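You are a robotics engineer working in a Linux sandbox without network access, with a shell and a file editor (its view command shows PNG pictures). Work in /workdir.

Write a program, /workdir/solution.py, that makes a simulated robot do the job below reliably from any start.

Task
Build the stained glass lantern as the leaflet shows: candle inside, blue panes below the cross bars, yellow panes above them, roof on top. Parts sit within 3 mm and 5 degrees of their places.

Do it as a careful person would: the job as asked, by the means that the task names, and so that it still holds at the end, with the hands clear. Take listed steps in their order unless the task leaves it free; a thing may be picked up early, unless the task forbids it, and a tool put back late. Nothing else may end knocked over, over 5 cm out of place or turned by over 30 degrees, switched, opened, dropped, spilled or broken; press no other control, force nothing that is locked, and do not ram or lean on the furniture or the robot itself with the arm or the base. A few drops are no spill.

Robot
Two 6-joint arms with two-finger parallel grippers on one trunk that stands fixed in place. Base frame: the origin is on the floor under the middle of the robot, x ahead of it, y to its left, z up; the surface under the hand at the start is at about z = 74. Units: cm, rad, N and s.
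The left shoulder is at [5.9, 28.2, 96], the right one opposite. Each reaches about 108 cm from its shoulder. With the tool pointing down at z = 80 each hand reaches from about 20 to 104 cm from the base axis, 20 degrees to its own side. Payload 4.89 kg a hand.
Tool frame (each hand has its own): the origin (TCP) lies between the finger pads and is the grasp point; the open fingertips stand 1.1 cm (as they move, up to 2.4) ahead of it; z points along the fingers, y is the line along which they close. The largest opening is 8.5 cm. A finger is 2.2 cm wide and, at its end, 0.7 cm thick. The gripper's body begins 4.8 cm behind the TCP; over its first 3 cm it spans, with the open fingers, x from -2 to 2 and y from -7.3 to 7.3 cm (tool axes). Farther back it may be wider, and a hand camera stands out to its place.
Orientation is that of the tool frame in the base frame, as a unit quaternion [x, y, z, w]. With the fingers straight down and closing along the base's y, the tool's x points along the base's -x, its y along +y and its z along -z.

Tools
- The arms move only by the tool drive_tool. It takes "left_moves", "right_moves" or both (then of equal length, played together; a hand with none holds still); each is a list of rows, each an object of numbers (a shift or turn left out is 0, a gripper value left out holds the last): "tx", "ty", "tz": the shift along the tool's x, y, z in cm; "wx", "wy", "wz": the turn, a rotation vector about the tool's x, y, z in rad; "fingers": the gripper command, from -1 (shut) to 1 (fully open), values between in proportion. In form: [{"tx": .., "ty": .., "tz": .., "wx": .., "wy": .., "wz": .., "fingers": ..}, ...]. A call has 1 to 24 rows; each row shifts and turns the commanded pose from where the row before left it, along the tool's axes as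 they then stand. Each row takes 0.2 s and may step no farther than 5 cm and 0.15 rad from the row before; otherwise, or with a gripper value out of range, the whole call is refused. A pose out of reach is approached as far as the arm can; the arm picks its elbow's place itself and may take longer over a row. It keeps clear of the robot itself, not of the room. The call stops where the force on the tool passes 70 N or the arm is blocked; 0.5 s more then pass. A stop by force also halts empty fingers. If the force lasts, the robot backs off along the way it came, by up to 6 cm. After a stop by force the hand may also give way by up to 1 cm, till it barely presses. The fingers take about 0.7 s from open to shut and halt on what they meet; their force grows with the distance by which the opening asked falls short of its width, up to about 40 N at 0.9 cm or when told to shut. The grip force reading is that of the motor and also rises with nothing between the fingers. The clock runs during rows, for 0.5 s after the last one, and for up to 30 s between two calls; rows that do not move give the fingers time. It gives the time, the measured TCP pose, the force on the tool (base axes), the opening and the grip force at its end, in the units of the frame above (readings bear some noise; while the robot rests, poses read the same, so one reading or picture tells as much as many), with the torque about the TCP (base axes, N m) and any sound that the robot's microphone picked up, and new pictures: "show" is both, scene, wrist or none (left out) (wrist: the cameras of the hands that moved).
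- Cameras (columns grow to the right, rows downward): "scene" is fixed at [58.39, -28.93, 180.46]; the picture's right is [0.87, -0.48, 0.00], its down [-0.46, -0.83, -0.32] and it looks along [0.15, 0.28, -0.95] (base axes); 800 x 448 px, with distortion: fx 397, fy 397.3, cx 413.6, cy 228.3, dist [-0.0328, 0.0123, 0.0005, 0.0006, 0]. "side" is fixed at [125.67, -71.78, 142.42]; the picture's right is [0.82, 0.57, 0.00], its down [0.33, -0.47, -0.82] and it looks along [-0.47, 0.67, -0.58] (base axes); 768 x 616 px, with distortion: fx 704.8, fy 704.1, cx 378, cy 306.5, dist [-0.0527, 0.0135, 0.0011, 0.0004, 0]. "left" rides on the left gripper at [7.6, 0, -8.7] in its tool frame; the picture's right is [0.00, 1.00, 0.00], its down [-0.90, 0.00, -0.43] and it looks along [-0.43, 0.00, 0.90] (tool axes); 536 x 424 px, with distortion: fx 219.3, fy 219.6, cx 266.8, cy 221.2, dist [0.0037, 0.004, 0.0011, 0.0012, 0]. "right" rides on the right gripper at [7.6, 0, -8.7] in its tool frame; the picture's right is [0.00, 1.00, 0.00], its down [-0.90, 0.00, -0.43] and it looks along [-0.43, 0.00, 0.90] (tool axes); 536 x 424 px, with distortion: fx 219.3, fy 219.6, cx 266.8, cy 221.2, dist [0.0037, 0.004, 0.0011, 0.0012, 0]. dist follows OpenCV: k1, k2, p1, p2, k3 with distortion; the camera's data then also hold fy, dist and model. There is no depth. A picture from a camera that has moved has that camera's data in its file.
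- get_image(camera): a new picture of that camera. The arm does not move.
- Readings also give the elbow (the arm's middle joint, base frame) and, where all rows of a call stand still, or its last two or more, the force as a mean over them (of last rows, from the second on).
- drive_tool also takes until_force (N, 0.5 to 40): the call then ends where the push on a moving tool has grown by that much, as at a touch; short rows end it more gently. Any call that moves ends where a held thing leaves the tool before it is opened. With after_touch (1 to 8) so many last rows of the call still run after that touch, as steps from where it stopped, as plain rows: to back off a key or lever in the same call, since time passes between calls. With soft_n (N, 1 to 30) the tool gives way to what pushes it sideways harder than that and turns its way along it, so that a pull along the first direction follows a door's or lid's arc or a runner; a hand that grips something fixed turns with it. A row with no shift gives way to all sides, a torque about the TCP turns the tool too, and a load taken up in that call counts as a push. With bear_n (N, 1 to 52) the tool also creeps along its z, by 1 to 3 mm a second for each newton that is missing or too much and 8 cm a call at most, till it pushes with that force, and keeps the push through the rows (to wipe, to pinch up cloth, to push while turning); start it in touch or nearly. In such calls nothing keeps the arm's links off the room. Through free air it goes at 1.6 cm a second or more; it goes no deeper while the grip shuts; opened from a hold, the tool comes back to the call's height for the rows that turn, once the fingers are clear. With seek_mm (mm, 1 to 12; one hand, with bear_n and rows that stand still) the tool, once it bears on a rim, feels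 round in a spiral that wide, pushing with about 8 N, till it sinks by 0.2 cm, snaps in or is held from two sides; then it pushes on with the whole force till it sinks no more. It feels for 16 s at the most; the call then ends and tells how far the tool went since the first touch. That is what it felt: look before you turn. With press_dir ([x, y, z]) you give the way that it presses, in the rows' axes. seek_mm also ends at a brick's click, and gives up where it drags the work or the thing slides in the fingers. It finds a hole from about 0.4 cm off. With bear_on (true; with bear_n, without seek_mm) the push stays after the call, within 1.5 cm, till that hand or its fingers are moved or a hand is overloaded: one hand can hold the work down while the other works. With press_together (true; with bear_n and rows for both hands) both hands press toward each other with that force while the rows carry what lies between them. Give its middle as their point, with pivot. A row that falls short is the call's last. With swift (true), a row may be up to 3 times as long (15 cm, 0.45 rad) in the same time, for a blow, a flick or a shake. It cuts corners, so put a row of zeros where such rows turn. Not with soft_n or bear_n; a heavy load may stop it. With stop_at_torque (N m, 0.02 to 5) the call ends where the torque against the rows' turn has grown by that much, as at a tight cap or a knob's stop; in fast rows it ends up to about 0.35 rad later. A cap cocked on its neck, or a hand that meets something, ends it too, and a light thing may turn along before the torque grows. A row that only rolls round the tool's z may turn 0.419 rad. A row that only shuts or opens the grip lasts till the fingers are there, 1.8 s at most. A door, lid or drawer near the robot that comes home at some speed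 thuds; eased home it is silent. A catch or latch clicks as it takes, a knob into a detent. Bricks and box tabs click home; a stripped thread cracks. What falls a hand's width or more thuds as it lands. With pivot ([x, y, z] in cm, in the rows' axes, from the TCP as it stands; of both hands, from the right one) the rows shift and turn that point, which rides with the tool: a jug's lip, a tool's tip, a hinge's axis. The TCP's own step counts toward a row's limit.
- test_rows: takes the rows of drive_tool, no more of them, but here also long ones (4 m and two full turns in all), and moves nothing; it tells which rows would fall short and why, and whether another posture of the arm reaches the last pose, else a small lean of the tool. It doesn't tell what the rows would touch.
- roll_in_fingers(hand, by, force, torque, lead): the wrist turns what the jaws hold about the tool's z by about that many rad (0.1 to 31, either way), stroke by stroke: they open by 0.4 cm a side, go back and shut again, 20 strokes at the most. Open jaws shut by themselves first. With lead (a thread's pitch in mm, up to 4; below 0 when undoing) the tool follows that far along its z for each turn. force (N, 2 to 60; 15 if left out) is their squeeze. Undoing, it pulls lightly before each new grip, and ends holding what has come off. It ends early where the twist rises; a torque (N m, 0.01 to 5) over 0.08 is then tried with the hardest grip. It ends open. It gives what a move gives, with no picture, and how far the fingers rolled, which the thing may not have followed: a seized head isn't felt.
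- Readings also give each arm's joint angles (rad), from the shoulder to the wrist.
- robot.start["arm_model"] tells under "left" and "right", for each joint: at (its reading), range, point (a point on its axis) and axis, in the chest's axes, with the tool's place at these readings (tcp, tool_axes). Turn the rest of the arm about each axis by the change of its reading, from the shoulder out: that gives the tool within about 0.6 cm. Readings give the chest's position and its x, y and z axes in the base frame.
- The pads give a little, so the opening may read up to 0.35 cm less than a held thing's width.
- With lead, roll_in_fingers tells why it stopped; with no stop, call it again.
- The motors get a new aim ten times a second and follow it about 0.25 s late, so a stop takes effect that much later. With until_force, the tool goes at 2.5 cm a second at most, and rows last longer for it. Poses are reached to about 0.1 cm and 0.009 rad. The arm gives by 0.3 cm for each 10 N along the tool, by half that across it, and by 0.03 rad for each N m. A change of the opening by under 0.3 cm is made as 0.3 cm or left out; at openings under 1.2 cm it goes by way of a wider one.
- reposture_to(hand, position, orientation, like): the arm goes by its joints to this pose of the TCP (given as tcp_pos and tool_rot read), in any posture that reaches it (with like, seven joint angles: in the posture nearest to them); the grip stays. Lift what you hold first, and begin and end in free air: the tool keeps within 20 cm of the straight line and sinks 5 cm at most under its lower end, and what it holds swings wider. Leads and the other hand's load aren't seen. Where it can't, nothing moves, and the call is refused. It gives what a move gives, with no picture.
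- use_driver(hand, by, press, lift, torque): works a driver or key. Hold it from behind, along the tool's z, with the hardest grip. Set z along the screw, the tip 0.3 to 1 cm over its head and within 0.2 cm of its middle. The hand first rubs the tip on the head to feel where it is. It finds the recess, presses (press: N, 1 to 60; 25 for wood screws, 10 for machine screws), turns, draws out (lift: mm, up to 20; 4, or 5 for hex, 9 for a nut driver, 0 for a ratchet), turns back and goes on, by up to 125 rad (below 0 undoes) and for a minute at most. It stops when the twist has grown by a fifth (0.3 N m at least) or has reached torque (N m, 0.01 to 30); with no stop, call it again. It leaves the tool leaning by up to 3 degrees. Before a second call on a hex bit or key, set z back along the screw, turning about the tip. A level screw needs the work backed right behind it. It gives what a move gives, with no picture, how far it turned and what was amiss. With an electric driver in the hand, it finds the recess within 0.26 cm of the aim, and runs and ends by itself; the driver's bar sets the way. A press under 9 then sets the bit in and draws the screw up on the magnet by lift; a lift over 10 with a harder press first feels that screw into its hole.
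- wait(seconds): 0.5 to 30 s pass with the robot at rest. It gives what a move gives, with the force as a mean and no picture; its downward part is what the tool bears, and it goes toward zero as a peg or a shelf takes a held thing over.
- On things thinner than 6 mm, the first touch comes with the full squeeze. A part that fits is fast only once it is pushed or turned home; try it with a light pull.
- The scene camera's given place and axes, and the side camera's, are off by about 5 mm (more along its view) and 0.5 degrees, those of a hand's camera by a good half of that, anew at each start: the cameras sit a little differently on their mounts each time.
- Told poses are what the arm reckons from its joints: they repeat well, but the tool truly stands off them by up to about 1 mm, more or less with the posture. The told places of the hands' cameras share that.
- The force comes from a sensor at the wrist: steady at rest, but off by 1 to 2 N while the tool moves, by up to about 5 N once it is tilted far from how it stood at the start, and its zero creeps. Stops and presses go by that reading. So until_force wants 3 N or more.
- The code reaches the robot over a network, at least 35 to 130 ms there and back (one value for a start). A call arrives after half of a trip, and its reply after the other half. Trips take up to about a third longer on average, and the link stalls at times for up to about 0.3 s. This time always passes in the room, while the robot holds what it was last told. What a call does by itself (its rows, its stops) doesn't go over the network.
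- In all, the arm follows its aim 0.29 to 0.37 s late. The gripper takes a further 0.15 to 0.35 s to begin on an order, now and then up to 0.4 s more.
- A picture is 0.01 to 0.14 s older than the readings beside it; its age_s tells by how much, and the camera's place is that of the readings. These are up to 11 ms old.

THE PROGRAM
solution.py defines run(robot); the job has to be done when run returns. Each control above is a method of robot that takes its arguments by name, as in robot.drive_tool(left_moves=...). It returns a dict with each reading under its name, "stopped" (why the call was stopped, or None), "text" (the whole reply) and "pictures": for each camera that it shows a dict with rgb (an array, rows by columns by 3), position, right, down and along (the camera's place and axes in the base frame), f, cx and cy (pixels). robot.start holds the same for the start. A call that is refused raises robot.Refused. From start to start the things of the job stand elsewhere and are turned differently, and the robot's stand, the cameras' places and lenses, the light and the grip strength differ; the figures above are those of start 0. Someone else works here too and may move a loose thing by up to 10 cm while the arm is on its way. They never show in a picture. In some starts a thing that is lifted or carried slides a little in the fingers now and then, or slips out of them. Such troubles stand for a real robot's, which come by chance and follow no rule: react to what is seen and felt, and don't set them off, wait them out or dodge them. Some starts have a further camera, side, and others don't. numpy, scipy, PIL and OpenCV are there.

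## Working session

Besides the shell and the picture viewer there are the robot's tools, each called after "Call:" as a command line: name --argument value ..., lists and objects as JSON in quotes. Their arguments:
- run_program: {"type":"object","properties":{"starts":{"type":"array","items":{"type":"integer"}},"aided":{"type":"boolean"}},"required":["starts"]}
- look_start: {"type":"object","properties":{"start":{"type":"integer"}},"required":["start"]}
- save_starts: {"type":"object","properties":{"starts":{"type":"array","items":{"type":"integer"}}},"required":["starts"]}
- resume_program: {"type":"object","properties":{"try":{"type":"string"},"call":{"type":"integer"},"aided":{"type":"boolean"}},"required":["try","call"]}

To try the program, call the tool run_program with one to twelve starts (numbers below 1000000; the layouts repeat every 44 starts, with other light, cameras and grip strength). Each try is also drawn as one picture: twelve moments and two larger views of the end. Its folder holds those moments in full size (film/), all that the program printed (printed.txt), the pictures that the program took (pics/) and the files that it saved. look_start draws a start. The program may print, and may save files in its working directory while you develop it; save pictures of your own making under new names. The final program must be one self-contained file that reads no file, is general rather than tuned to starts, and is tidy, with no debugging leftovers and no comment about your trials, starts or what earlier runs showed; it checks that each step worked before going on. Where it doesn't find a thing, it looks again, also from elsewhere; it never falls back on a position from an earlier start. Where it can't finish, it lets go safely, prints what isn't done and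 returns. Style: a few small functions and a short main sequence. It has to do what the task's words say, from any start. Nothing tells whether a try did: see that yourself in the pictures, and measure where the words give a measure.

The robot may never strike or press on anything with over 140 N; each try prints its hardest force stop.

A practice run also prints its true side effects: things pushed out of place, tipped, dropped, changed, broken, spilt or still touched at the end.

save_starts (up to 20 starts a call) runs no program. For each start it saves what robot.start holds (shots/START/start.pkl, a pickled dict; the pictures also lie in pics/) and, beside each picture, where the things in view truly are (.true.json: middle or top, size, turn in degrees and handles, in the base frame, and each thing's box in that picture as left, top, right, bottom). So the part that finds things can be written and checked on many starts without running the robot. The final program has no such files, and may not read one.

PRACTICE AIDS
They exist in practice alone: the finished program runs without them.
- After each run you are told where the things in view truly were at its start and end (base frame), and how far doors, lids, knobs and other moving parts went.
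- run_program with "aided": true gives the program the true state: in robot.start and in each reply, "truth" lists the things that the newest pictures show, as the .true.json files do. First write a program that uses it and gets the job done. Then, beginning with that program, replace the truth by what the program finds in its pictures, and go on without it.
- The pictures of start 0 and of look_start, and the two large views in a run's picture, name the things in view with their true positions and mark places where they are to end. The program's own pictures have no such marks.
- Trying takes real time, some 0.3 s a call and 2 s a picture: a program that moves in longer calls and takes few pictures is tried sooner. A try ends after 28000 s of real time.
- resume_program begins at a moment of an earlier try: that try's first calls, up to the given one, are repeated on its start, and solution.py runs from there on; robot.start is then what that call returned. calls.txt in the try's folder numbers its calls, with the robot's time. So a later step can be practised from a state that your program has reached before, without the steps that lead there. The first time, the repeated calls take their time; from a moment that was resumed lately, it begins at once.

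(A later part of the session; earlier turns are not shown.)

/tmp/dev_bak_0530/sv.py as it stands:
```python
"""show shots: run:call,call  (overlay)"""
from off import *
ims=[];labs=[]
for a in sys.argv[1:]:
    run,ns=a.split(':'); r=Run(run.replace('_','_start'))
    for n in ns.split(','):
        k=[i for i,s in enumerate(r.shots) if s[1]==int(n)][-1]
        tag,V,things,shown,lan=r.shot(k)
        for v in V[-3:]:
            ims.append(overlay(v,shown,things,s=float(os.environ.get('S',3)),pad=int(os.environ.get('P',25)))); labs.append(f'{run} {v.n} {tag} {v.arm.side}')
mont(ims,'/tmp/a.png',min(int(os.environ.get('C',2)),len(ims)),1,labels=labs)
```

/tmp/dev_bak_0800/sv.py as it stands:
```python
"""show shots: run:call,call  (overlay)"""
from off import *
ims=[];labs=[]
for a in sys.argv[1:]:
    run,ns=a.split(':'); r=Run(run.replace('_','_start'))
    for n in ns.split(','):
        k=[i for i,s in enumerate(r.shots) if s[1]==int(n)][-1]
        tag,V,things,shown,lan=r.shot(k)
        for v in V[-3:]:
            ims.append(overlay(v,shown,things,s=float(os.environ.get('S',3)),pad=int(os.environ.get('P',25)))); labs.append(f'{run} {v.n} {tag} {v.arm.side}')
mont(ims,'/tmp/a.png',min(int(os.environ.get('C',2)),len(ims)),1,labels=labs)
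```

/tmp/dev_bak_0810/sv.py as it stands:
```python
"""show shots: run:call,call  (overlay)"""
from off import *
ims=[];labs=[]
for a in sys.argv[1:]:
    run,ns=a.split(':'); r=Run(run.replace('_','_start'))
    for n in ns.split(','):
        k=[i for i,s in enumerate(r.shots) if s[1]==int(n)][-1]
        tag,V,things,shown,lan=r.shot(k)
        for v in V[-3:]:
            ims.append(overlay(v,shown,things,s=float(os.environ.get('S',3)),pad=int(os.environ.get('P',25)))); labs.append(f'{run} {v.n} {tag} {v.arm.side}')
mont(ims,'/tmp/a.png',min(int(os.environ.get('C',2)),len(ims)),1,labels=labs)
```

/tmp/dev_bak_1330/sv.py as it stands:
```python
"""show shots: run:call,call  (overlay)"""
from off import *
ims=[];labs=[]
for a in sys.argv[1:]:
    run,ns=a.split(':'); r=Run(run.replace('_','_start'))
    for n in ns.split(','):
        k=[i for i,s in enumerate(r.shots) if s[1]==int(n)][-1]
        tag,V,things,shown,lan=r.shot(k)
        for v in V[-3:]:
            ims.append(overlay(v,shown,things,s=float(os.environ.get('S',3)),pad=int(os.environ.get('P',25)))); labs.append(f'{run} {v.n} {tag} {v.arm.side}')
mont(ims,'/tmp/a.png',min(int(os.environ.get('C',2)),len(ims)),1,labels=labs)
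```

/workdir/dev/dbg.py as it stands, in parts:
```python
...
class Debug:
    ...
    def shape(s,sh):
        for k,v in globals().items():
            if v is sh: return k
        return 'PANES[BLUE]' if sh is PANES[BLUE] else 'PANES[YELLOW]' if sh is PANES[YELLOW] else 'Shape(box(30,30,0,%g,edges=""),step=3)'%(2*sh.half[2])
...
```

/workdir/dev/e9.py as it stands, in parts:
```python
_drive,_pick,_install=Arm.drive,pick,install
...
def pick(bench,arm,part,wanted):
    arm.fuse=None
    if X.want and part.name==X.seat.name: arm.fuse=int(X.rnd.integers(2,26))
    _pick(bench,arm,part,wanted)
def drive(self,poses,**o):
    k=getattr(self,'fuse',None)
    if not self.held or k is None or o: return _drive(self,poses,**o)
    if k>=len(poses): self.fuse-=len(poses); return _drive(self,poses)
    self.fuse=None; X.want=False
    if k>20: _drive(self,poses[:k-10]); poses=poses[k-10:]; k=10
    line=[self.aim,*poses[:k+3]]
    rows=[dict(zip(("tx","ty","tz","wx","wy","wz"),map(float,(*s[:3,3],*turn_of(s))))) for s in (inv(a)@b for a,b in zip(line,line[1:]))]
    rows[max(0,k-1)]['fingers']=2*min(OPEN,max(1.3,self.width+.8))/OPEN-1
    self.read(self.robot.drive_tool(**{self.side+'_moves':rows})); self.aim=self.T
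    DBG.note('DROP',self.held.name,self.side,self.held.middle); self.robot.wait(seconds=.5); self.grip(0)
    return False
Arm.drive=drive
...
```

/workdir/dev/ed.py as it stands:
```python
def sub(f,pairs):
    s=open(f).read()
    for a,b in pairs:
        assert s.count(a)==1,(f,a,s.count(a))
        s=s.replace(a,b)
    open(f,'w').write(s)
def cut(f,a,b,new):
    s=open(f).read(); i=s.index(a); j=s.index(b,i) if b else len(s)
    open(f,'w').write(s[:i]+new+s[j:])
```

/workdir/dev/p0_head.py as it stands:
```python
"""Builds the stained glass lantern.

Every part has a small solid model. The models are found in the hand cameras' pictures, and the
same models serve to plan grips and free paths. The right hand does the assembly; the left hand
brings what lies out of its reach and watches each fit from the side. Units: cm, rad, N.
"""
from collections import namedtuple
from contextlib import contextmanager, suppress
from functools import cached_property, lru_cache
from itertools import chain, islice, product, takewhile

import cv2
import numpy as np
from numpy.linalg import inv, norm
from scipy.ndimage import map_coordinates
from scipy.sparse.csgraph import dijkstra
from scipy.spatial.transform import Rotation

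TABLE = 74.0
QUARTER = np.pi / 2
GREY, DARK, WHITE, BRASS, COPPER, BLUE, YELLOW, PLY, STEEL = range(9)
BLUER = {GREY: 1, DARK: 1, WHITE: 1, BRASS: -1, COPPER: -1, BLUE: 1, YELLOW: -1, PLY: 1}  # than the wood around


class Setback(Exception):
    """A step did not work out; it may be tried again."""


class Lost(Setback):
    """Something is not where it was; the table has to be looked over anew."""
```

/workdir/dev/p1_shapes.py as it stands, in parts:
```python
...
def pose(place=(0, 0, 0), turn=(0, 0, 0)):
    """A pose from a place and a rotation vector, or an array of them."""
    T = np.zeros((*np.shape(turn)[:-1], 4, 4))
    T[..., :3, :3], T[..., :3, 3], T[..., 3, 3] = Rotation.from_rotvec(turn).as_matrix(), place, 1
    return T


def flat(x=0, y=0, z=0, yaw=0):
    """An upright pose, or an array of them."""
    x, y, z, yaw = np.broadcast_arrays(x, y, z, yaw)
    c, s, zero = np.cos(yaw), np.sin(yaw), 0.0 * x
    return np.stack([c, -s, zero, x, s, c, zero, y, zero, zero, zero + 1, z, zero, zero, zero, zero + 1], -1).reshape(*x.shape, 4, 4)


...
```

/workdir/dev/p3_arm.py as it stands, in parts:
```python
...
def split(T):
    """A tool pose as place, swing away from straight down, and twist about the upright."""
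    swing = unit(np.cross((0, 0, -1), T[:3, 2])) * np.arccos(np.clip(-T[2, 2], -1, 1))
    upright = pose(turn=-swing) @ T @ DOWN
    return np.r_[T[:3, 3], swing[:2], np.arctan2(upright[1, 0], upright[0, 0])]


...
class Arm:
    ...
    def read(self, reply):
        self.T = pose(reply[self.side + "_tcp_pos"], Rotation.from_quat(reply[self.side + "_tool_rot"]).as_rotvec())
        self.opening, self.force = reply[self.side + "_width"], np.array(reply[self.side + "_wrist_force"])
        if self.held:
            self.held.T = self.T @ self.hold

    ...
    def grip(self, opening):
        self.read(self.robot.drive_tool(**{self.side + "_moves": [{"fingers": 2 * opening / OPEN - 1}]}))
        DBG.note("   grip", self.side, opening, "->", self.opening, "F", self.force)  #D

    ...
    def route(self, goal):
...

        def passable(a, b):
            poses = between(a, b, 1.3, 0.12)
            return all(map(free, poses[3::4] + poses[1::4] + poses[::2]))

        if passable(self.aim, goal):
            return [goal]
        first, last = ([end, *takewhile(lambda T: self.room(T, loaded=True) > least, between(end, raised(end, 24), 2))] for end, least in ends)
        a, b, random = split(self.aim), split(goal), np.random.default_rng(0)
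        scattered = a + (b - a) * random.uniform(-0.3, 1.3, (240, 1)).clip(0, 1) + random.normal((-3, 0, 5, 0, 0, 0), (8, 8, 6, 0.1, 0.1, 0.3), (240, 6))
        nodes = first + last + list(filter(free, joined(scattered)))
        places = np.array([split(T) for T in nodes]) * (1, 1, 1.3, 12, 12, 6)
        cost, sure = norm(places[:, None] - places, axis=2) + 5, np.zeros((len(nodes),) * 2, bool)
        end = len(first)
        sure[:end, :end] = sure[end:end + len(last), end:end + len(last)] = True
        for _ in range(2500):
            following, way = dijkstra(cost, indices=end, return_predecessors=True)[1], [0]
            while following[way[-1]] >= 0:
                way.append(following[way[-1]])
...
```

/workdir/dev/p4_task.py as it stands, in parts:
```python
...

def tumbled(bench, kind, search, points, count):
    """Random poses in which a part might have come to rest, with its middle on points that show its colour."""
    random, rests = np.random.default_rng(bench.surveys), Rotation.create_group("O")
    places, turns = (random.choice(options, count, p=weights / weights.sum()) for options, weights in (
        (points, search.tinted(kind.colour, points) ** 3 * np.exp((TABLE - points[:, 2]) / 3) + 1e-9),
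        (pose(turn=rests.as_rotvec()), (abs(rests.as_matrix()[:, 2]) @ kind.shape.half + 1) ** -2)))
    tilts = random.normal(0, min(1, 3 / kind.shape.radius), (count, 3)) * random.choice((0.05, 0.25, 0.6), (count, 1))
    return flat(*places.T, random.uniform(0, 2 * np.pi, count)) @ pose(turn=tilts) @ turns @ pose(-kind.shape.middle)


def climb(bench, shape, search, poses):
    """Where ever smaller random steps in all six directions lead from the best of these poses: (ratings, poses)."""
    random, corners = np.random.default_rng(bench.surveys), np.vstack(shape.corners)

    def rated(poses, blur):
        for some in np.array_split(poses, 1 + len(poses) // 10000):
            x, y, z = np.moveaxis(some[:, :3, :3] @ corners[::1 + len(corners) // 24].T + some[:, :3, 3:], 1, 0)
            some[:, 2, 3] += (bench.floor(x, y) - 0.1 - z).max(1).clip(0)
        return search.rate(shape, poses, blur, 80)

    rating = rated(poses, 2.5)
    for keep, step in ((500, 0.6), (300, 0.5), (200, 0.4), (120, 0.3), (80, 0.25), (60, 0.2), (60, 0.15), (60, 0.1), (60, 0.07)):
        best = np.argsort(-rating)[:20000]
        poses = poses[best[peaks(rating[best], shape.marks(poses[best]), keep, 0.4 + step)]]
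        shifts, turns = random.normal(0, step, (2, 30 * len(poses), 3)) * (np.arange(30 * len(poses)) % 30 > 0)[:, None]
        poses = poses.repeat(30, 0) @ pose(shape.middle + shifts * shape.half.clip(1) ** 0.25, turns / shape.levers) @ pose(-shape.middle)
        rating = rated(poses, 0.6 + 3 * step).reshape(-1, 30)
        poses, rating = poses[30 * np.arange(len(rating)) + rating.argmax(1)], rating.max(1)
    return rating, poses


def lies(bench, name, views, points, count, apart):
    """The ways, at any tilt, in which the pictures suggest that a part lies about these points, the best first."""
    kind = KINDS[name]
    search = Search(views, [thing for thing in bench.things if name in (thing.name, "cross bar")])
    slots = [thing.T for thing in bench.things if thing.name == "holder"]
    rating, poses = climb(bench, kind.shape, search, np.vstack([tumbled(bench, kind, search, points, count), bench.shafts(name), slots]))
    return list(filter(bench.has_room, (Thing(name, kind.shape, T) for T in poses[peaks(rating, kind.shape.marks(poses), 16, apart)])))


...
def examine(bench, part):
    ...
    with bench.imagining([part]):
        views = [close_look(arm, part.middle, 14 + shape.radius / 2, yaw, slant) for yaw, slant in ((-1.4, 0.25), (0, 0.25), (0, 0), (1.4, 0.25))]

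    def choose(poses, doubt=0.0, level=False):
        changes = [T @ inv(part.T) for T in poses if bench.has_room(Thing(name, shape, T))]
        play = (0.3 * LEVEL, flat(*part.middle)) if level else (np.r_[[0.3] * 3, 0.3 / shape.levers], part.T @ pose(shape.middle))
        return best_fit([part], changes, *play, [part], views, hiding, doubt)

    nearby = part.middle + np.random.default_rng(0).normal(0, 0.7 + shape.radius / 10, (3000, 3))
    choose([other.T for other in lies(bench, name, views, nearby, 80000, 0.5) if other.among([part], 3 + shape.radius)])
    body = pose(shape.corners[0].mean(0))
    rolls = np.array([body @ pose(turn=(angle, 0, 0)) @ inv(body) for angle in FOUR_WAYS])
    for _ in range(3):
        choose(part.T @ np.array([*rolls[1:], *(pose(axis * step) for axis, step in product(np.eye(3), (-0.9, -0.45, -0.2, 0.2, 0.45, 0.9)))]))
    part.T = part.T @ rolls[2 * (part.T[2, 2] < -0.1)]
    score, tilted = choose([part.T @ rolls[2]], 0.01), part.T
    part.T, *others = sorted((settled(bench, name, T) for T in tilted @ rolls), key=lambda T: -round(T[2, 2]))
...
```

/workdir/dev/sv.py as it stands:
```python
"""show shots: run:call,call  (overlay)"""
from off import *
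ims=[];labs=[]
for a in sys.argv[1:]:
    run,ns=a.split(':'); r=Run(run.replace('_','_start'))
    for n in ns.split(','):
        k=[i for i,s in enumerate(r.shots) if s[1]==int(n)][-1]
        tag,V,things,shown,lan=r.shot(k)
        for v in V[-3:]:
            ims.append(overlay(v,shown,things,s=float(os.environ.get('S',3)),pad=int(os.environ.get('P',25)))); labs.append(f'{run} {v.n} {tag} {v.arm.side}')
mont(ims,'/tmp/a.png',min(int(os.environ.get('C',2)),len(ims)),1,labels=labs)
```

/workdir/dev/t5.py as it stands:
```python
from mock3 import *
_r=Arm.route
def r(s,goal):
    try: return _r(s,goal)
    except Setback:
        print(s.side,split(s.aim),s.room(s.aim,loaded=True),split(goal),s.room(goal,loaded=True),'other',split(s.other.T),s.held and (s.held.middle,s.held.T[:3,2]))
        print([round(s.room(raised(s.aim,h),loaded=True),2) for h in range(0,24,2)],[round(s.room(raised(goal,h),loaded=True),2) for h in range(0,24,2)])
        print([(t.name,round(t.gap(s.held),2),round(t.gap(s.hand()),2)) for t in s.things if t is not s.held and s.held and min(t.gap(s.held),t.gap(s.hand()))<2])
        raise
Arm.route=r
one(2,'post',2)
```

```bash
cd /workdir/dev; cat > /tmp/e1.py <<'E'
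from ed import *
sub('p3_arm.py',[
("""        a, b, random = split(self.aim), split(goal), np.random.default_rng(0)
        scattered = a + (b - a) * random.uniform(-0.3, 1.3, (240, 1)).clip(0, 1) + random.normal((-3, 0, 5, 0, 0, 0), (8, 8, 6, 0.1, 0.1, 0.3), (240, 6))
""","""        a, b = (RANDOM.choice([split(T) for T in column[:7]], 240) for column in (first, last))
        scatter = RANDOM.normal((-3, 0, 1, 0, 0, 0), (8, 8, 5, 0.1, 0.1, 0.3), (240, 6)) * RANDOM.choice((0.4, 1), (240, 1))
        scattered = a + (b - a) * RANDOM.uniform(-0.3, 1.3, (240, 1)).clip(0, 1) + scatter
""")])
sub('p0_head.py',[("QUARTER = np.pi / 2\n","QUARTER = np.pi / 2\nRANDOM = np.random.default_rng(0)\n")])
sub('p4_task.py',[
("""    random, rests = np.random.default_rng(bench.surveys), Rotation.create_group("O")
    places, turns = (random.choice(""","""    rests = Rotation.create_group("O")
    places, turns = (RANDOM.choice("""),
("tilts = random.normal(0, min(1, 3 / kind.shape.radius), (count, 3)) * random.choice(","tilts = RANDOM.normal(0, min(1, 3 / kind.shape.radius), (count, 3)) * RANDOM.choice("),
("flat(*places.T, random.uniform(","flat(*places.T, RANDOM.uniform("),
("    random, corners = np.random.default_rng(bench.surveys), np.vstack(shape.corners)","    corners = np.vstack(shape.corners)"),
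("shifts, turns = random.normal(","shifts, turns = RANDOM.normal("),
("np.random.default_rng(0).normal(0, 0.7","RANDOM.normal(0, 0.7"),
("def tumbled(bench, kind, search, points, count)","def tumbled(kind, search, points, count)"),
("tumbled(bench, kind, search, points, count), bench.shafts","tumbled(kind, search, points, count), bench.shafts"),
])
E
PYTHONPATH=. python /tmp/e1.py; grep -n "random" p*.py; python t5.py; (timeout 540 python mock.py 0 2 4 6 8 10 12 14 16 18 > /tmp/o1 2>&1 &  (timeout 540 python mock.py 1 3 5 7 9 11 13 15 17 19) 2>&1 | cut -c1-200; wait); cut -c1-200 /tmp/o1
```

```text
p0_head.py:21:RANDOM = np.random.default_rng(0)
p4_task.py:217:    """Where ever smaller random steps in all six directions lead from the best of these poses: (ratings, poses)."""
right [ 84.137 -44.986  83.74   -0.098   0.425   0.227] 0.01883183185198123 [ 73.57  -13.667  86.146   0.738  -0.269  -0.35 ] 2 other [ 54.928  25.526 100.      0.      0.      0.   ] (array([ 77.674, -46.481,  81.601]), array([0.974, 0.225, 0.   ]))
[np.float64(0.02), np.float64(0.02), np.float64(0.02), np.float64(0.02), np.float64(0.02), -9, -9, -9, -9, -9, -9, -9] [2, 2, 2, 2, 2, 2, 2, 2, 2, 2, 2, 2]
[('other', np.float64(0.92), np.float64(2.0)), ('other', np.float64(1.35), np.float64(0.98))]
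2 2 post [ -5. -30.] t90 SETBACK the right hand finds no free way @pass_on hand_over travel r route inst:r cpu 6
1 ok 20 sim 896 calls 430 cpu 65 6 1 
3 ok 20 sim 840 calls 401 cpu 57 5 0 
5 ok 20 sim 902 calls 424 cpu 74 6 0 
7 ok 20 sim 946 calls 460 cpu 64 9 0 
9 ok 20 sim 884 calls 422 cpu 50 5 1 
11 ok 20 sim 901 calls 427 cpu 58 6 0  press cross bar 0.04 -0.04
13 ok 20 sim 859 calls 406 cpu 52 5 0  press cross bar 0.04 -0.04
15 ok 20 sim 1089 calls 532 cpu 68 13 2 
0 ok 20 sim 913 calls 434 cpu 67 6 1 
2 ok 20 sim 887 calls 420 cpu 49 5 1 
4 ok 20 sim 833 calls 394 cpu 47 3 2 
6 ok 20 sim 873 calls 411 cpu 53 5 1 
8 ok 20 sim 902 calls 429 cpu 54 6 1  press cross bar 0.04 -0.04
10 ok 20 sim 959 calls 462 cpu 53 8 1 
12 ok 20 sim 965 calls 466 cpu 75 7 2 
14 ok 20 sim 839 calls 398 cpu 50 5 0 
16 ok 20 sim 785 calls 363 cpu 48 2 0 
```

```bash
cd /workdir/dev; pgrep -af "mock" ; sed -n '/def route/,$p' p3_arm.py; cat build.py
```

```text
    def route(self, goal):
        """The corners of a short free way, picked from poses straight above both ends and scattered between them."""
        ends = [(T, min(MARGIN, self.room(T, loaded=True)) - 0.2) for T in (self.aim, goal)]

        def free(T):
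            wanted = min(MARGIN, *[least + 0.12 * norm((T - end)[:3, 3]) for end, least in ends])
            return self.room(T, loaded=True) > max(wanted, -0.4)

        def passable(a, b):
            poses = between(a, b, 1.3, 0.12)
            return all(map(free, poses[3::4] + poses[1::4] + poses[::2]))

        if passable(self.aim, goal):
            return [goal]
        first, last = ([end, *takewhile(lambda T: self.room(T, loaded=True) > least, between(end, raised(end, 24), 2))] for end, least in ends)
        a, b = (RANDOM.choice([split(T) for T in column[:7]], 240) for column in (first, last))
        scatter = RANDOM.normal((-3, 0, 1, 0, 0, 0), (8, 8, 5, 0.1, 0.1, 0.3), (240, 6)) * RANDOM.choice((0.4, 1), (240, 1))
        scattered = a + (b - a) * RANDOM.uniform(-0.3, 1.3, (240, 1)).clip(0, 1) + scatter
        nodes = first + last + list(filter(free, joined(scattered)))
        places = np.array([split(T) for T in nodes]) * (1, 1, 1.3, 12, 12, 6)
        cost, sure = norm(places[:, None] - places, axis=2) + 5, np.zeros((len(nodes),) * 2, bool)
        end = len(first)
        sure[:end, :end] = sure[end:end + len(last), end:end + len(last)] = True
        for _ in range(2500):
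            following, way = dijkstra(cost, indices=end, return_predecessors=True)[1], [0]
            while following[way[-1]] >= 0:
                way.append(following[way[-1]])
            for i, j in zip(way, way[1:]):
                if not sure[i, j] and not passable(nodes[i], nodes[j]):
                    cost[i, j] = cost[j, i] = 0
                    break
                sure[i, j] = sure[j, i] = True
            else:
                if way[-1] == end:
                    return [nodes[i] for i in way[1:]]
                break
        raise Setback(f"the {self.side} hand finds no free way")
import glob,sys,re
src=''.join(open(f).read() for f in sorted(glob.glob('/workdir/dev/p[0-9]_*.py')))
mode=sys.argv[1] if len(sys.argv)>1 else 'dbg'
if mode=='final':
    src=''.join(l for l in src.splitlines(True) if not l.rstrip().endswith('#D')).rstrip()+'\n'
else:
    src+='\n'+open('/workdir/dev/dbg.py').read()
    if mode!='dbg': src+='\n'+open('/workdir/dev/'+mode).read()
    src+='''
_run=run
def run(robot):
    try: _run(DBG.wrap(robot))
    except Exception: DBG.note(traceback.format_exc()); print(traceback.format_exc()[-90:])
    DBG.note('END')
'''
open('/workdir/solution.py','w').write(src); compile(src,'s','exec'); print(len(src.splitlines()),'lines')
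```

```bash
cd /workdir/dev; sed -i "s/^P=.*/P={'sleeve':.4,'candle':.5,'post':.25,'blue pane':.25,'cross bar':.25,'yellow pane':.2,'roof':.4}/; s/integers(2,26)/integers(3,17)/" e9.py; python - <<'E'
s=open('/workdir/dev/e9.py').read()
s=s.replace("self.robot.wait(seconds=.5); self.grip(0)\n","self.robot.wait(seconds=.5); self.grip(0); _drive(self,[self.aim@pose((0,0,-.02*i)) for i in range(1,7)])\n")
open('/workdir/dev/e9.py','w').write(s)
E
python build.py e9.py; python rs.py 016_start73 016_start66 2>&1 | tail -3
```

```text
1790 lines
016_start73 foot 0.03 sleeve 0.07 candle 0.07 post 0.10 pane 0.10 bar 0.10 37 0.22 0.36 m0.57,7 m0.60,7 cpu 30
016_start66 foot 0.08 sleeve 0.02 candle 0.02 post 0.09 pane 0.11 bar 0.05 37 0.18 0.48 m0.60,7 m0.61,7 cpu 30
```

Call:
run_program --starts '[76,77,78,80,82,83]' --aided true

```text
start 76: the program ran to its end; ended at 2000 s after 1006 calls; force stops 0; side effects: none; picture: runs/017_start76/film.png
truly, at the start (base frame, cm): lantern foot middle [87.2, -15.8, 75.6], turned -28.0 degrees; candle sleeve middle [70.0, -29.0, 76.0], turned -90.0 degrees; battery candle middle [70.0, -36.0, 77.8], turned -90.0 degrees; corner post middle [78.0, -43.5, 82.1], turned -90.0 degrees; lantern pane middle [84.8, 16.7, 77.3], turned -90.0 degrees; lantern pane middle [74.4, 16.7, 77.3], turned -90.0 degrees; cross bar middle [83.1, -1.4, 75.1], turned 149.0 degrees; corner post middle [78.0, -50.3, 82.1], turned -90.0 degrees; lantern pane middle [84.8, 7.5, 77.3], turned -90.0 degrees; lantern pane middle [74.4, 7.5, 77.3], turned -90.0 degrees; cross bar middle [77.2, 8.9, 75.1], turned 97.0 degrees; corner post middle [71.0, -43.5, 82.1], turned -90.0 degrees; lantern pane middle [79.6, 16.7, 77.3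], turned -90.0 degrees; lantern pane middle [69.2, 16.7, 77.3], turned -90.0 degrees; cross bar middle [74.4, -1.9, 75.1], turned -90.0 degrees; corner post middle [71.0, -50.3, 82.1], turned -90.0 degrees
truly, at the end (base frame, cm): lantern foot middle [82.4, -15.8, 75.6], turned -28.0 degrees; candle sleeve middle [82.5, -15.8, 78.0], turned -99.0 degrees; battery candle middle [82.5, -15.7, 80.2], turned -106.0 degrees; corner post middle [87.6, -14.2, 82.3], turned -118.0 degrees; lantern pane middle [79.1, -14.1, 79.9], turned 62.0 degrees; lantern pane middle [74.5, 16.7, 77.3], turned -90.0 degrees; cross bar middle [84.3, -12.4, 83.1], turned 152.0 degrees; corner post middle [77.3, -17.4, 82.3], turned -118.0 degrees; lantern pane middle [84.3, -12.4, 79.9], turned -28.0 degrees; lantern pane middle [77.4, -3.9, 77.3], turned 0.0 degrees; cross bar middle [79.0, -14.0, 83.1], turned -118.0 degrees; corner post middle [84.0, -20.9, 82.3], turned -118.0 degrees; lantern pane middle [80.6, -19.2, 79.9], turned -28.0 degrees; lantern pane middle [69.3, 16.7, 77.3], turned -90.0 degrees; cross bar middle [80.6, -19.1, 83.1], turned 152.0 degrees; corner post middle [80.8, -10.6, 82.3], turned 62.0 degrees
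Stopped: the right camera cannot get a close view. Not fitted: yellow pane, yellow pane, yellow pane, yellow pane, roof.

start 77: the program ran to its end; ended at 2275 s after 1105 calls; force stops 0; side effects: none; picture: runs/017_start77/film.png
truly, at the start (base frame, cm): lantern foot middle [91.7, -26.2, 75.6], turned 120.0 degrees; candle sleeve middle [75.0, -39.0, 76.0], turned -90.0 degrees; battery candle middle [75.6, -47.7, 77.8], turned -117.0 degrees; corner post middle [83.0, -53.5, 82.1], turned -90.0 degrees; lantern pane middle [89.8, 6.7, 77.3], turned -90.0 degrees; lantern pane middle [79.4, 6.7, 77.3], turned -90.0 degrees; cross bar middle [89.8, -11.9, 75.1], turned -90.0 degrees; corner post middle [83.0, -60.3, 82.1], turned -90.0 degrees; lantern pane middle [89.8, -2.5, 77.3], turned -90.0 degrees; lantern pane middle [79.4, -2.5, 77.3], turned -90.0 degrees; cross bar middle [84.6, -14.4, 75.1], turned -156.0 degrees; corner post middle [76.0, -53.5, 82.1], turned -90.0 degrees; lantern pane middle [84.6, 6.7, 77.3], turned -90.0 degrees; lantern pane middle [74.2, 6.7, 77.3], turned -90.0 degrees; cross bar middle [79.4, -11.9, 75.1], turned -90.0 degrees; corner post middle [76.0, -60.3, 82.1], turned -90.0 degrees
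truly, at the end (base frame, cm): lantern foot middle [84.8, -26.0, 75.6], turned 119.0 degrees; candle sleeve middle [84.8, -26.0, 78.0], turned -86.0 degrees; battery candle middle [84.8, -26.0, 80.2], turned -93.0 degrees; corner post middle [86.3, -20.9, 82.3], turned -61.0 degrees; lantern pane middle [83.0, -22.8, 79.9], turned -151.0 degrees; lantern pane middle [88.2, -24.1, 86.3], turned 120.0 degrees; cross bar middle [82.9, -22.8, 83.1], turned 29.0 degrees; corner post middle [79.7, -24.6, 82.3], turned -60.0 degrees; lantern pane middle [81.5, -27.9, 79.9], turned 120.0 degrees; lantern pane middle [86.7, -29.4, 86.3], turned 30.0 degrees; cross bar middle [81.6, -27.9, 83.1], turned 120.0 degrees; corner post middle [90.0, -27.5, 82.3], turned -61.0 degrees; lantern pane middle [88.1, -24.2, 79.9], turned -60.0 degrees; lantern pane middle [81.5, -27.9, 86.3], turned -60.0 degrees; cross bar middle [88.2, -24.1, 83.1], turned -60.0 degrees; corner post middle [83.4, -31.2, 82.3], turned -60.0 degrees
The lantern is built.

start 78: the program ran to its end; ended at 1947 s after 953 calls; force stops 0; side effects: none; picture: runs/017_start78/film.png
truly, at the start (base frame, cm): lantern foot middle [89.1, -16.8, 75.6], turned 167.0 degrees; candle sleeve middle [70.3, -29.4, 76.0], turned -90.0 degrees; battery candle middle [84.7, -46.1, 77.8], turned -151.0 degrees; corner post middle [78.3, -43.8, 82.1], turned -90.0 degrees; lantern pane middle [87.0, 15.6, 77.3], turned -97.0 degrees; lantern pane middle [76.7, 16.9, 77.3], turned -97.0 degrees; cross bar middle [84.7, -2.8, 75.1], turned -97.0 degrees; corner post middle [78.3, -50.6, 82.1], turned -90.0 degrees; lantern pane middle [85.9, 6.5, 77.3], turned -97.0 degrees; lantern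 pane middle [75.6, 7.8, 77.3], turned -97.0 degrees; cross bar middle [79.6, -2.2, 75.1], turned -97.0 degrees; corner post middle [71.3, -43.9, 82.1], turned -90.0 degrees; lantern pane middle [81.9, 16.3, 77.3], turned -97.0 degrees; lantern pane middle [71.5, 17.6, 77.3], turned -97.0 degrees; cross bar middle [74.4, -1.5, 75.1], turned -97.0 degrees; corner post middle [71.3, -50.7, 82.1], turned -90.0 degrees
truly, at the end (base frame, cm): lantern foot middle [83.1, -17.8, 75.6], turned 167.0 degrees; candle sleeve middle [83.2, -17.8, 78.0], turned -94.0 degrees; battery candle middle [83.2, -17.8, 80.2], turned -154.0 degrees; corner post middle [80.3, -13.3, 82.3], turned 77.0 degrees; lantern pane middle [79.4, -17.0, 79.9], turned -103.0 degrees; lantern pane middle [79.4, -17.0, 86.3], turned -103.0 degrees; cross bar middle [84.0, -14.2, 83.1], turned -13.0 degrees; corner post middle [78.6, -20.7, 82.3], turned -103.0 degrees; lantern pane middle [84.0, -14.1, 79.9], turned 167.0 degrees; lantern pane middle [82.3, -21.5, 86.3], turned 167.0 degrees; cross bar middle [82.3, -21.5, 83.1], turned -13.0 degrees; corner post middle [86.0, -22.4, 82.3], turned -103.0 degrees; lantern pane middle [82.3, -21.5, 79.9], turned -13.0 degrees; lantern pane middle [84.0, -14.1, 86.3], turned 167.0 degrees; cross bar middle [79.4, -17.0, 83.1], turned 78.0 degrees; corner post middle [87.7, -15.0, 82.3], turned -13.0 degrees
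The lantern is built.

start 80: the program ran to its end; ended at 973 s after 454 calls; force stops 0; side effects: lamp candle on the floor; picture: runs/017_start80/film.png
truly, at the start (base frame, cm): lantern foot middle [85.8, -11.7, 75.6], turned 13.0 degrees; candle sleeve middle [71.8, -24.0, 76.0], turned -92.0 degrees; battery candle middle [71.6, -31.0, 77.8], turned -92.0 degrees; corner post middle [79.3, -38.8, 82.1], turned -92.0 degrees; lantern pane middle [84.8, 21.7, 77.3], turned -90.0 degrees; lantern pane middle [74.4, 21.7, 77.3], turned -90.0 degrees; cross bar middle [84.8, 3.1, 75.1], turned -90.0 degrees; corner post middle [79.0, -45.6, 82.1], turned -92.0 degrees; lantern pane middle [84.8, 12.5, 77.3], turned -90.0 degrees; lantern pane middle [74.4, 12.5, 77.3], turned -90.0 degrees; cross bar middle [77.6, 4.0, 75.1], turned 95.0 degrees; corner post middle [72.3, -38.5, 82.1], turned -92.0 degrees; lantern pane middle [79.6, 21.7, 77.3], turned -90.0 degrees; lantern pane middle [69.2, 21.7, 77.3], turned -90.0 degrees; cross bar middle [74.4, 3.1, 75.1], turned -90.0 degrees; corner post middle [72.0, -45.3, 82.1], turned -92.0 degrees
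truly, at the end (base frame, cm): lantern foot middle [81.1, -11.8, 75.6], turned 13.0 degrees; candle sleeve middle [81.2, -11.8, 78.0], turned -83.0 degrees; battery candle middle [54.9, -31.5, 1.7], turned -132.0 degrees; corner post middle [79.3, -38.8, 82.1], turned -92.0 degrees; lantern pane middle [84.8, 21.7, 77.3], turned -90.0 degrees; lantern pane middle [74.4, 21.7, 77.3], turned -90.0 degrees; cross bar middle [84.8, 3.1, 75.1], turned -90.0 degrees; corner post middle [79.0, -45.6, 82.1], turned -92.0 degrees; lantern pane middle [84.8, 12.5, 77.3], turned -90.0 degrees; lantern pane middle [74.4, 12.5, 77.3], turned -90.0 degrees; cross bar middle [77.6, 4.0, 75.1], turned 95.0 degrees; corner post middle [72.3, -38.5, 82.1], turned -92.0 degrees; lantern pane middle [79.6, 21.7, 77.3], turned -90.0 degrees; lantern pane middle [69.2, 21.7, 77.3], turned -90.0 degrees; cross bar middle [74.4, 3.1, 75.1], turned -90.0 degrees; corner post middle [72.0, -45.3, 82.1], turned -92.0 degrees
Stopped: no candle is to be seen. Not fitted: candle, post, post, post, post, blue pane, blue pane, blue pane, blue pane, cross bar, cross bar, cross bar, cross bar, yellow pane, yellow pane, yellow pane, yellow pane, roof.

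start 82: the program ran to its end; ended at 2316 s after 1090 calls; force stops 0; side effects: none; picture: runs/017_start82/film.png
truly, at the start (base frame, cm): lantern foot middle [88.7, -11.4, 75.6], turned 113.0 degrees; candle sleeve middle [71.6, -23.4, 76.0], turned 150.0 degrees; battery candle middle [70.0, -31.0, 77.8], turned -90.0 degrees; corner post middle [78.0, -38.5, 82.1], turned -90.0 degrees; lantern pane middle [84.8, 21.7, 77.3], turned -90.0 degrees; lantern pane middle [74.4, 21.7, 77.3], turned -90.0 degrees; cross bar middle [84.8, 3.1, 75.1], turned -90.0 degrees; corner post middle [78.0, -45.3, 82.1], turned -90.0 degrees; lantern pane middle [84.8, 12.5, 77.3], turned -90.0 degrees; lantern pane middle [74.4, 12.5, 77.3], turned -90.0 degrees; cross bar middle [79.6, 3.1, 75.1], turned -90.0 degrees; corner post middle [71.0, -38.5, 82.1], turned -90.0 degrees; lantern pane middle [79.6, 21.7, 77.3], turned -90.0 degrees; lantern pane middle [69.2, 21.7, 77.3], turned -90.0 degrees; cross bar middle [77.3, 10.1, 75.1], turned 89.0 degrees; corner post middle [71.0, -45.3, 82.1], turned -90.0 degrees
truly, at the end (base frame, cm): lantern foot middle [80.9, -11.6, 75.6], turned 112.0 degrees; candle sleeve middle [80.9, -11.6, 78.0], turned 110.0 degrees; battery candle middle [80.8, -11.6, 80.2], turned -73.0 degrees; corner post middle [75.9, -9.5, 82.3], turned 22.0 degrees; lantern pane middle [77.4, -13.1, 79.9], turned -68.0 degrees; lantern pane middle [79.4, -8.0, 86.3], turned -158.0 degrees; cross bar middle [77.4, -13.0, 83.1], turned -68.0 degrees; corner post middle [78.8, -16.5, 82.3], turned -68.0 degrees; lantern pane middle [79.4, -8.0, 79.9], turned -158.0 degrees; lantern pane middle [84.4, -10.2, 86.3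], turned 112.0 degrees; cross bar middle [84.4, -10.2, 83.1], turned 112.0 degrees; corner post middle [83.0, -6.6, 82.3], turned 22.0 degrees; lantern pane middle [84.4, -10.2, 79.9], turned -68.0 degrees; lantern pane middle [77.3, -13.1, 86.3], turned 112.0 degrees; cross bar middle [79.5, -8.1, 83.1], turned 22.0 degrees; corner post middle [85.8, -13.7, 82.3], turned -68.0 degrees
The lantern is built.

start 83: the program ran to its end; ended at 1636 s after 785 calls; force stops 0; side effects: none; picture: runs/017_start83/film.png
truly, at the start (base frame, cm): lantern foot middle [83.5, -21.2, 75.6], turned 155.0 degrees; candle sleeve middle [71.7, -34.2, 76.0], turned -92.0 degrees; battery candle middle [83.4, -49.4, 77.8], turned 108.0 degrees; corner post middle [79.1, -49.0, 82.1], turned -92.0 degrees; lantern pane middle [84.9, 12.1, 77.3], turned -90.0 degrees; lantern pane middle [74.5, 12.1, 77.3], turned -90.0 degrees; cross bar middle [85.0, -6.5, 75.1], turned -90.0 degrees; corner post middle [78.9, -55.8, 82.1], turned -92.0 degrees; lantern pane middle [84.9, 2.9, 77.3], turned -90.0 degrees; lantern pane middle [74.5, 2.9, 77.3], turned -90.0 degrees; cross bar middle [79.8, -6.5, 75.1], turned -90.0 degrees; corner post middle [72.1, -48.8, 82.1], turned -92.0 degrees; lantern pane middle [79.7, 12.1, 77.3], turned -90.0 degrees; lantern pane middle [69.3, 12.1, 77.3], turned -90.0 degrees; cross bar middle [74.6, -6.5, 75.1], turned -90.0 degrees; corner post middle [71.9, -55.6, 82.1], turned -92.0 degrees
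truly, at the end (base frame, cm): lantern foot middle [83.8, -21.1, 75.6], turned 158.0 degrees; candle sleeve middle [83.8, -21.2, 78.0], turned -86.0 degrees; battery candle middle [83.9, -21.2, 80.2], turned 67.0 degrees; corner post middle [78.9, -23.2, 82.3], turned -112.0 degrees; lantern pane middle [77.7, -5.2, 75.4], turned -91.0 degrees; lantern pane middle [74.5, 12.2, 77.3], turned -90.0 degrees; cross bar middle [85.0, -6.3, 75.1], turned -90.0 degrees; corner post middle [81.7, -16.2, 82.3], turned -112.0 degrees; lantern pane middle [85.3, -17.6, 79.9], turned 158.0 degrees; lantern pane middle [74.4, 3.1, 77.3], turned -90.0 degrees; cross bar middle [79.8, -7.1, 75.1], turned -90.0 degrees; corner post middle [85.9, -26.1, 82.3], turned -112.0 degrees; lantern pane middle [82.5, -24.6, 79.9], turned -22.0 degrees; lantern pane middle [69.3, 12.2, 77.3], turned -90.0 degrees; cross bar middle [74.6, -7.1, 75.1], turned -91.0 degrees; corner post middle [88.7, -19.0, 82.3], turned -112.0 degrees
Stopped: the left hand missed the blue pane. Not fitted: blue pane, cross bar, cross bar, cross bar, cross bar, yellow pane, yellow pane, yellow pane, yellow pane, roof.
```

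```bash
cd /workdir; for s in 76 83 80; do echo == $s; grep "DROP\|SETBACK\|examine\|restage\|nudge" runs/017_start$s/out.txt | cut -c1-165 | head -42; done
```

```text
== 76
85 161s c37 DROP candle right [ 82.6  -15.8   83.08]
88 166s c37 SETBACK the candle slipped out of the right hand @ install install insert settle follow check_hold
129 240s c59  examine candle s 0.37 [ 71.9  -37.98  77.8 ] tilt 0 level [ERR [0.103 0.023 0.   ]]
186 359s c71 DROP post right [ 74.14 -40.59  90.66]
189 363s c71 SETBACK the post slipped out of the right hand @ install install insert travel move follow check_hold
234 449s c110  examine post s 0.45 [ 71.61 -40.82  77.09] tilt 75 loose [ERR [ 0.109 -0.016 -0.012]]
294 573s c119 DROP post right [ 71.58 -40.78  82.67]
297 577s c119 SETBACK the post slipped out of the right hand @ install install fetch pass_on pick pick rise follow check_hold
340 657s c151  examine post s 0.45 [ 68.53 -40.88  75.3 ] tilt 90 level [ERR [ 0.131 -0.081  0.001]]
401 790s c160 DROP blue pane right [79.67  7.5  83.61]
404 794s c160 SETBACK the blue pane slipped out of the right hand @ install install fetch pick pick rise follow check_hold
445 874s c187  examine blue pane s 0.62 [79.56  7.38 77.3 ] tilt 0 level 
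521 1046s c203 DROP blue pane right [84.89  7.41 83.59]
524 1050s c203 SETBACK the blue pane slipped out of the right hand @ install install fetch pass_on pick pick rise follow check_hold
565 1128s c229  examine blue pane s 0.63 [84.73  7.37 77.3 ] tilt 0 level [ERR [-0.075 -0.129 -0.   ]]
612 1233s c238 DROP blue pane right [75.98  6.42 86.36]
615 1238s c238 SETBACK the blue pane slipped out of the right hand @ install install fetch pass_on hand_over travel move follow check_hold
656 1316s c267  examine blue pane s 0.73 [81.19 15.5  75.69] tilt 68 loose [ERR [-0.105 -0.1   -0.013]]
770 1537s c289  restage cross bar [77.24  8.91 75.1 ] by left to [79.98 -2.37 74.6 ] [3.14]
822 1636s c299 DROP yellow pane right [ 84.49 -15.22  94.48]
825 1640s c299 SETBACK the yellow pane slipped out of the right hand @ install install insert travel move follow check_hold
867 1728s c338  examine yellow pane s 0.57 [ 82.93 -16.58  83.7 ] tilt 83 loose 
870 1740s c339 SETBACK no hand can bring a yellow pane @ install install fetch bring_near
912 1820s c367  examine yellow pane s 0.59 [74.28  7.5  77.15] tilt 3 loose [ERR [-0.125 -0.005 -0.147]]
924 1851s c369 SETBACK the foot is not where it was @ install install insert measure check_lantern miss
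948 1885s c381 SETBACK the right camera cannot get a close view @ survey foot_views close_look
972 1927s c392 SETBACK the right camera cannot get a close view @ survey foot_views close_look
996 1968s c405 SETBACK the right camera cannot get a close view @ survey foot_views close_look
== 83
229 426s c55 DROP post right [ 78.91 -55.86  88.38]
232 431s c55 SETBACK the post slipped out of the right hand @ install install fetch pick pick rise follow check_hold
275 508s c82  examine post s 0.41 [ 78.93 -55.9   82.1 ] tilt 0 level [ERR [ 0.025  0.003 -0.   ]]
310 589s c91 DROP blue pane right [79.8   2.95 83.6 ]
313 594s c91 SETBACK the blue pane slipped out of the right hand @ install install fetch pick pick rise follow check_hold
354 672s c120  examine blue pane s 0.57 [79.79  2.92 77.3 ] tilt 0 level 
389 757s c129 DROP blue pane left [80.28 10.16 84.29]
392 762s c129 SETBACK the blue pane slipped out of the left hand @ install install fetch pass_on hand_over travel move follow check_hold
434 842s c157  examine blue pane s 0.63 [79.84 11.41 78.78] tilt 0 loose [ERR [-0.063  0.013  0.08 ]]
535 1066s c174 DROP blue pane right [76.75 -4.49 82.25]
538 1070s c174 SETBACK the blue pane slipped out of the right hand @ install install fetch pass_on hand_over travel move follow check_hold
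579 1162s c216  examine blue pane s 0.62 [77.38  1.91 76.19] tilt 90 loose [ERR [-0.022  0.108  0.088]]
589 1191s c217 SETBACK the left hand missed the blue pane @ install install fetch pass_on pick pick grasp
630 1278s c255  examine blue pane s 0.67 [77.49 -0.85 76.19] tilt 89 loose [ERR [0.091 0.052 0.094]]
642 1301s c262  examine cross bar s 0.34 [79.91 -6.59 74.98] tilt 6 loose [ERR [ 0.112  0.009 -0.121]]
652 1324s c263 SETBACK the left hand missed the blue pane @ install install fetch pass_on pick pick grasp
664 1342s c265 SETBACK the left hand missed the blue pane @ install install fetch pass_on pick pick grasp
707 1422s c292  examine blue pane s 0.75 [77.65 -6.76 75.65] tilt 92 loose [ERR [ 0.154 -0.056 -0.048]]
718 1446s c299  examine cross bar s 0.00 [74.72 -7.39 75.03] tilt 5 loose [ERR [ 0.124 -0.095 -0.071]]
728 1477s c317  examine cross bar s 0.17 [74.96 -7.38 74.92] tilt 40 loose [ERR [ 0.358 -0.079 -0.184]]
737 1510s c335  examine cross bar s 0.20 [74.95 -7.26 74.91] tilt 43 loose [ERR [ 0.354  0.036 -0.187]]
747 1548s c360  examine cross bar s 0.23 [60.   10.16 76.52] tilt 58 loose 
755 1568s c366  examine cross bar s 0.24 [60.03  6.45 76.82] tilt 61 loose 
763 1588s c373  examine cross bar s 0.22 [59.94  9.02 76.49] tilt 56 loose 
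773 1614s c375 SETBACK the left hand missed the blue pane @ install install fetch pass_on pick pick grasp
783 1632s c377 SETBACK the left hand missed the blue pane @ install install fetch pass_on pick pick grasp
== 80
80 148s c35 DROP candle right [ 81.1  -11.64  84.12]
83 152s c35 SETBACK the candle slipped out of the right hand @ install install insert travel move follow check_hold
123 234s c71  examine candle s 0.14 [ 70.7  -22.03  76.37] tilt 82 loose 
131 252s c77  examine candle s 0.15 [75.68  2.55 79.46] tilt 90 loose 
142 292s c101  examine candle s 0.15 [ 69.28 -44.36  75.87] tilt 92 loose 
153 314s c107  examine candle s 0.15 [ 69.59 -35.66  75.88] tilt 91 loose 
163 334s c113  examine candle s 0.17 [ 71.61 -31.11  76.07] tilt 87 loose 
173 354s c119  examine candle s 0.16 [71.68 14.15 76.12] tilt 82 loose 
174 362s c119 SETBACK no candle is to be seen @ install install fetch
215 447s c157  examine candle s 0.17 [ 69.27 -41.64  76.11] tilt 89 loose 
224 467s c163  examine candle s 0.17 [70.97 14.   80.43] tilt 88 loose 
232 486s c170  examine candle s 0.15 [71.02 14.94 79.87] tilt 91 loose 
240 504s c176  examine candle s 0.14 [71.13 17.71 79.23] tilt 81 loose 
241 514s c176 SETBACK no candle is to be seen @ install install fetch
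283 598s c214  examine candle s 0.15 [ 69.29 -44.32  75.87] tilt 90 loose 
293 619s c220  examine candle s 0.15 [ 69.31 -42.19  75.96] tilt 92 loose 
303 638s c226  examine candle s 0.15 [70.96 13.01 80.77] tilt 90 loose 
314 661s c233  examine candle s 0.16 [ 68.95 -45.62  77.93] tilt 11 loose 
314 661s c233 SETBACK no candle is to be seen @ install install fetch
355 755s c273  examine candle s 0.16 [ 69.3  -44.27  75.9 ] tilt 90 loose 
364 772s c279  examine candle s 0.15 [71.06 13.12 79.32] tilt 90 loose 
375 795s c286  examine candle s 0.16 [ 71.7  -30.99  76.28] tilt 90 level 
386 817s c293  examine candle s 0.16 [ 69.55 -35.66  75.92] tilt 90 loose 
386 817s c293 SETBACK no candle is to be seen @ install install fetch
425 906s c332  examine candle s 0.16 [70.97 13.85 80.44] tilt 83 loose 
433 925s c338  examine candle s 0.15 [71.03 12.77 79.64] tilt 87 loose 
444 947s c344  examine candle s 0.17 [ 69.3  -46.19  75.94] tilt 81 loose 
453 965s c350  examine candle s 0.17 [70.93 10.22 80.54] tilt 89 loose 
454 973s c350 SETBACK no candle is to be seen @ install install fetch
```

```bash
cd /workdir; sed -n '/^579 /,/^589 /p;/^642 /,/^664 /p;/^763 /,/^783 /p' runs/017_start83/out.txt | grep -v "best_fit" | cut -c1-230; cd dev; S=3 P=50 C=4 python sv.py 017_83:579,584,647,659,768,778 2>&1 | tail -1
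```

```text
579 1162s c216  examine blue pane s 0.62 [77.38  1.91 76.19] tilt 90 loose [ERR [-0.022  0.108  0.088]]
580 1172s c216    drive l [ 55.39  21.1  100.05] miss [0.205 0.266 0.05 ] F [-0.1 -0.9 -0.4] w 8.51 
580 1172s c216 install blue pane [77.38  1.91 76.19] by left 1
581 1174s c216    grip left 7.800000000000001 -> 7.84 F [-0.5 -0.4  0.1]
584 1178s c217   locate blue pane s 0.67 0.67 at [77.42  1.92 76.19] moved [-0.014 -0.     0.04 ] -0.001 [ERR [0.018 0.12  0.088]]
585 1179s c217    settle miss [-0.042  0.042 -0.014] 0
586 1181s c217    drive l [77.43  2.   77.88] miss [0.009 0.051 0.036] F [ 0.  -0.8  0.6] w 7.84 
587 1187s c217    grip left 0 -> 0.0 F [-0.9  1.8 14.3]
588 1190s c217    grip left 7.800000000000001 -> 7.84 F [ 0.2 -1.  -0.1]
589 1191s c217 SETBACK the left hand missed the blue pane @ install install fetch pass_on pick pick grasp
642 1301s c262  examine cross bar s 0.34 [79.91 -6.59 74.98] tilt 6 loose [ERR [ 0.112  0.009 -0.121]]
643 1310s c262    drive r [ 56.51 -49.26  99.83] miss [ 0.249 -0.101 -0.17 ] F [-0.4  0.7  0. ] w 8.51 
643 1310s c262 install blue pane [77.49 -0.85 76.19] by left 1
644 1311s c262    grip left 7.800000000000001 -> 7.84 F [ 0.1 -0.4  0. ]
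647 1316s c263   locate blue pane s 0.75 0.75 at [77.5  -0.88 76.19] moved [-0.056  0.001 -0.009] -0.010 [ERR [0.1   0.021 0.094]]
648 1317s c263    settle miss [-0.037  0.002  0.003] 0
649 1319s c263    drive l [77.51 -0.84 77.91] miss [-0.006  0.011  0.03 ] F [-0.3 -0.7  0.7] w 7.84 
650 1321s c263    grip left 0 -> 0.0 F [ 0.4 -0.1 12.1]
651 1323s c263    grip left 7.800000000000001 -> 7.84 F [-0.4 -0.6 -0.6]
652 1324s c263 SETBACK the left hand missed the blue pane @ install install fetch pass_on pick pick grasp
654 1329s c264 install blue pane [77.5  -0.88 76.19] by left 1
657 1333s c264   locate blue pane s 0.45 0.49 at [77.68 -1.96 76.19] moved [-1.09  0.01 -0.22] -0.007 [ERR [-0.021  0.142  0.094]]
659 1335s c265   locate blue pane s 0.54 0.54 at [77.73 -1.97 76.19] moved [ 0.008 -0.001 -0.054] 0.005 [ERR [0.033 0.134 0.094]]
660 1336s c265    settle miss [ 0.02   0.049 -0.027] 0
661 1338s c265    drive l [77.79 -1.88 77.87] miss [ 0.041  0.058 -0.01 ] F [-0.4 -0.9  0.6] w 7.84 
662 1339s c265    grip left 0 -> 0.0 F [ 0.  -0.6  0.4]
663 1341s c265    grip left 7.800000000000001 -> 7.84 F [ 0.2 -0.5  0.3]
664 1342s c265 SETBACK the left hand missed the blue pane @ install install fetch pass_on pick pick grasp
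763 1588s c373  examine cross bar s 0.22 [59.94  9.02 76.49] tilt 56 loose 
764 1598s c373 install blue pane [77.65 -6.76 75.65] by left 1
765 1599s c374    grip left 7.800000000000001 -> 7.84 F [-0.6 -0.4  0.1]
766 1604s c375    drive l [77.85 -6.68 82.85] miss [0.176 0.105 0.031] F [-0.7  0.2  0.5] w 7.84 
768 1605s c375   locate blue pane s 0.50 0.50 at [77.68 -6.68 75.65] moved [ 0.084 -0.     0.025] -0.002 [ERR [ 0.179  0.022 -0.048]]
769 1607s c375    settle miss [-0.04  -0.039 -0.057] 0
770 1609s c375    drive l [77.68 -6.75 77.27] miss [-0.02  -0.058 -0.051] F [-0.5 -0.1  1.1] w 7.84 
771 1611s c375    grip left 0 -> 0.0 F [-0.8  0.   2.5]
772 1613s c375    grip left 7.800000000000001 -> 7.84 F [-0.7 -0.3  0.3]
773 1614s c375    drive l [77.88 -7.1  79.96] miss [ 0.18  -0.393  0.833] F [-0.7 -0.4  0. ] w 7.84 
773 1614s c375 SETBACK the left hand missed the blue pane @ install install fetch pass_on pick pick grasp
774 1616s c375    drive l [76.47 -6.13 82.47] miss [ 0.127 -0.315  0.908] F [ 0.3 -0.5 -0.3] w 7.84 
775 1618s c375    drive l [ 55.14  20.63 100.32] miss [-0.052 -0.162  0.32 ] F [-0.7 -1.   0.2] w 7.84 
775 1618s c375 install blue pane [77.68 -6.68 75.65] by left 1
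776 1622s c376    drive l [77.74 -7.12 83.61] miss [ 0.04  -0.413  0.791] F [-0.4 -0.4  0.6] w 7.84 
777 1623s c376    drive l [77.91 -7.12 79.96] miss [ 0.21  -0.413  0.833] F [-0.6 -1.3  0.3] w 7.84 
778 1623s c376   locate blue pane s 0.38 0.38 at [77.8  -6.58 75.65] moved [0.12  0.002 0.119] -0.008 
779 1625s c376    settle miss [-0.04   0.086 -0.027] 0
780 1626s c377    drive l [77.81 -6.54 77.38] miss [-0.01   0.057  0.059] F [-0.5 -0.1  0.6] w 7.84 
781 1628s c377    grip left 0 -> 0.0 F [-0.3 -0.2  1.8]
782 1630s c377    grip left 7.800000000000001 -> 7.8 F [-1.3  0.8  1.1]
783 1632s c377    drive l [77.83 -6.83 79.95] miss [ 0.011 -0.218  0.823] F [-0.5 -0.3 -0.3] w 7.8 
```

```bash
cd /workdir/dev; S=2.2 P=70 C=4 python sv.py 017_83:579,584,647,659,768,778; python -c "
from PIL import Image; im=Image.open('/tmp/a.png'); print(im.size); im.thumbnail((1500,1000)); im.save('/tmp/a.png')"
```

```text
(2260, 964)
```

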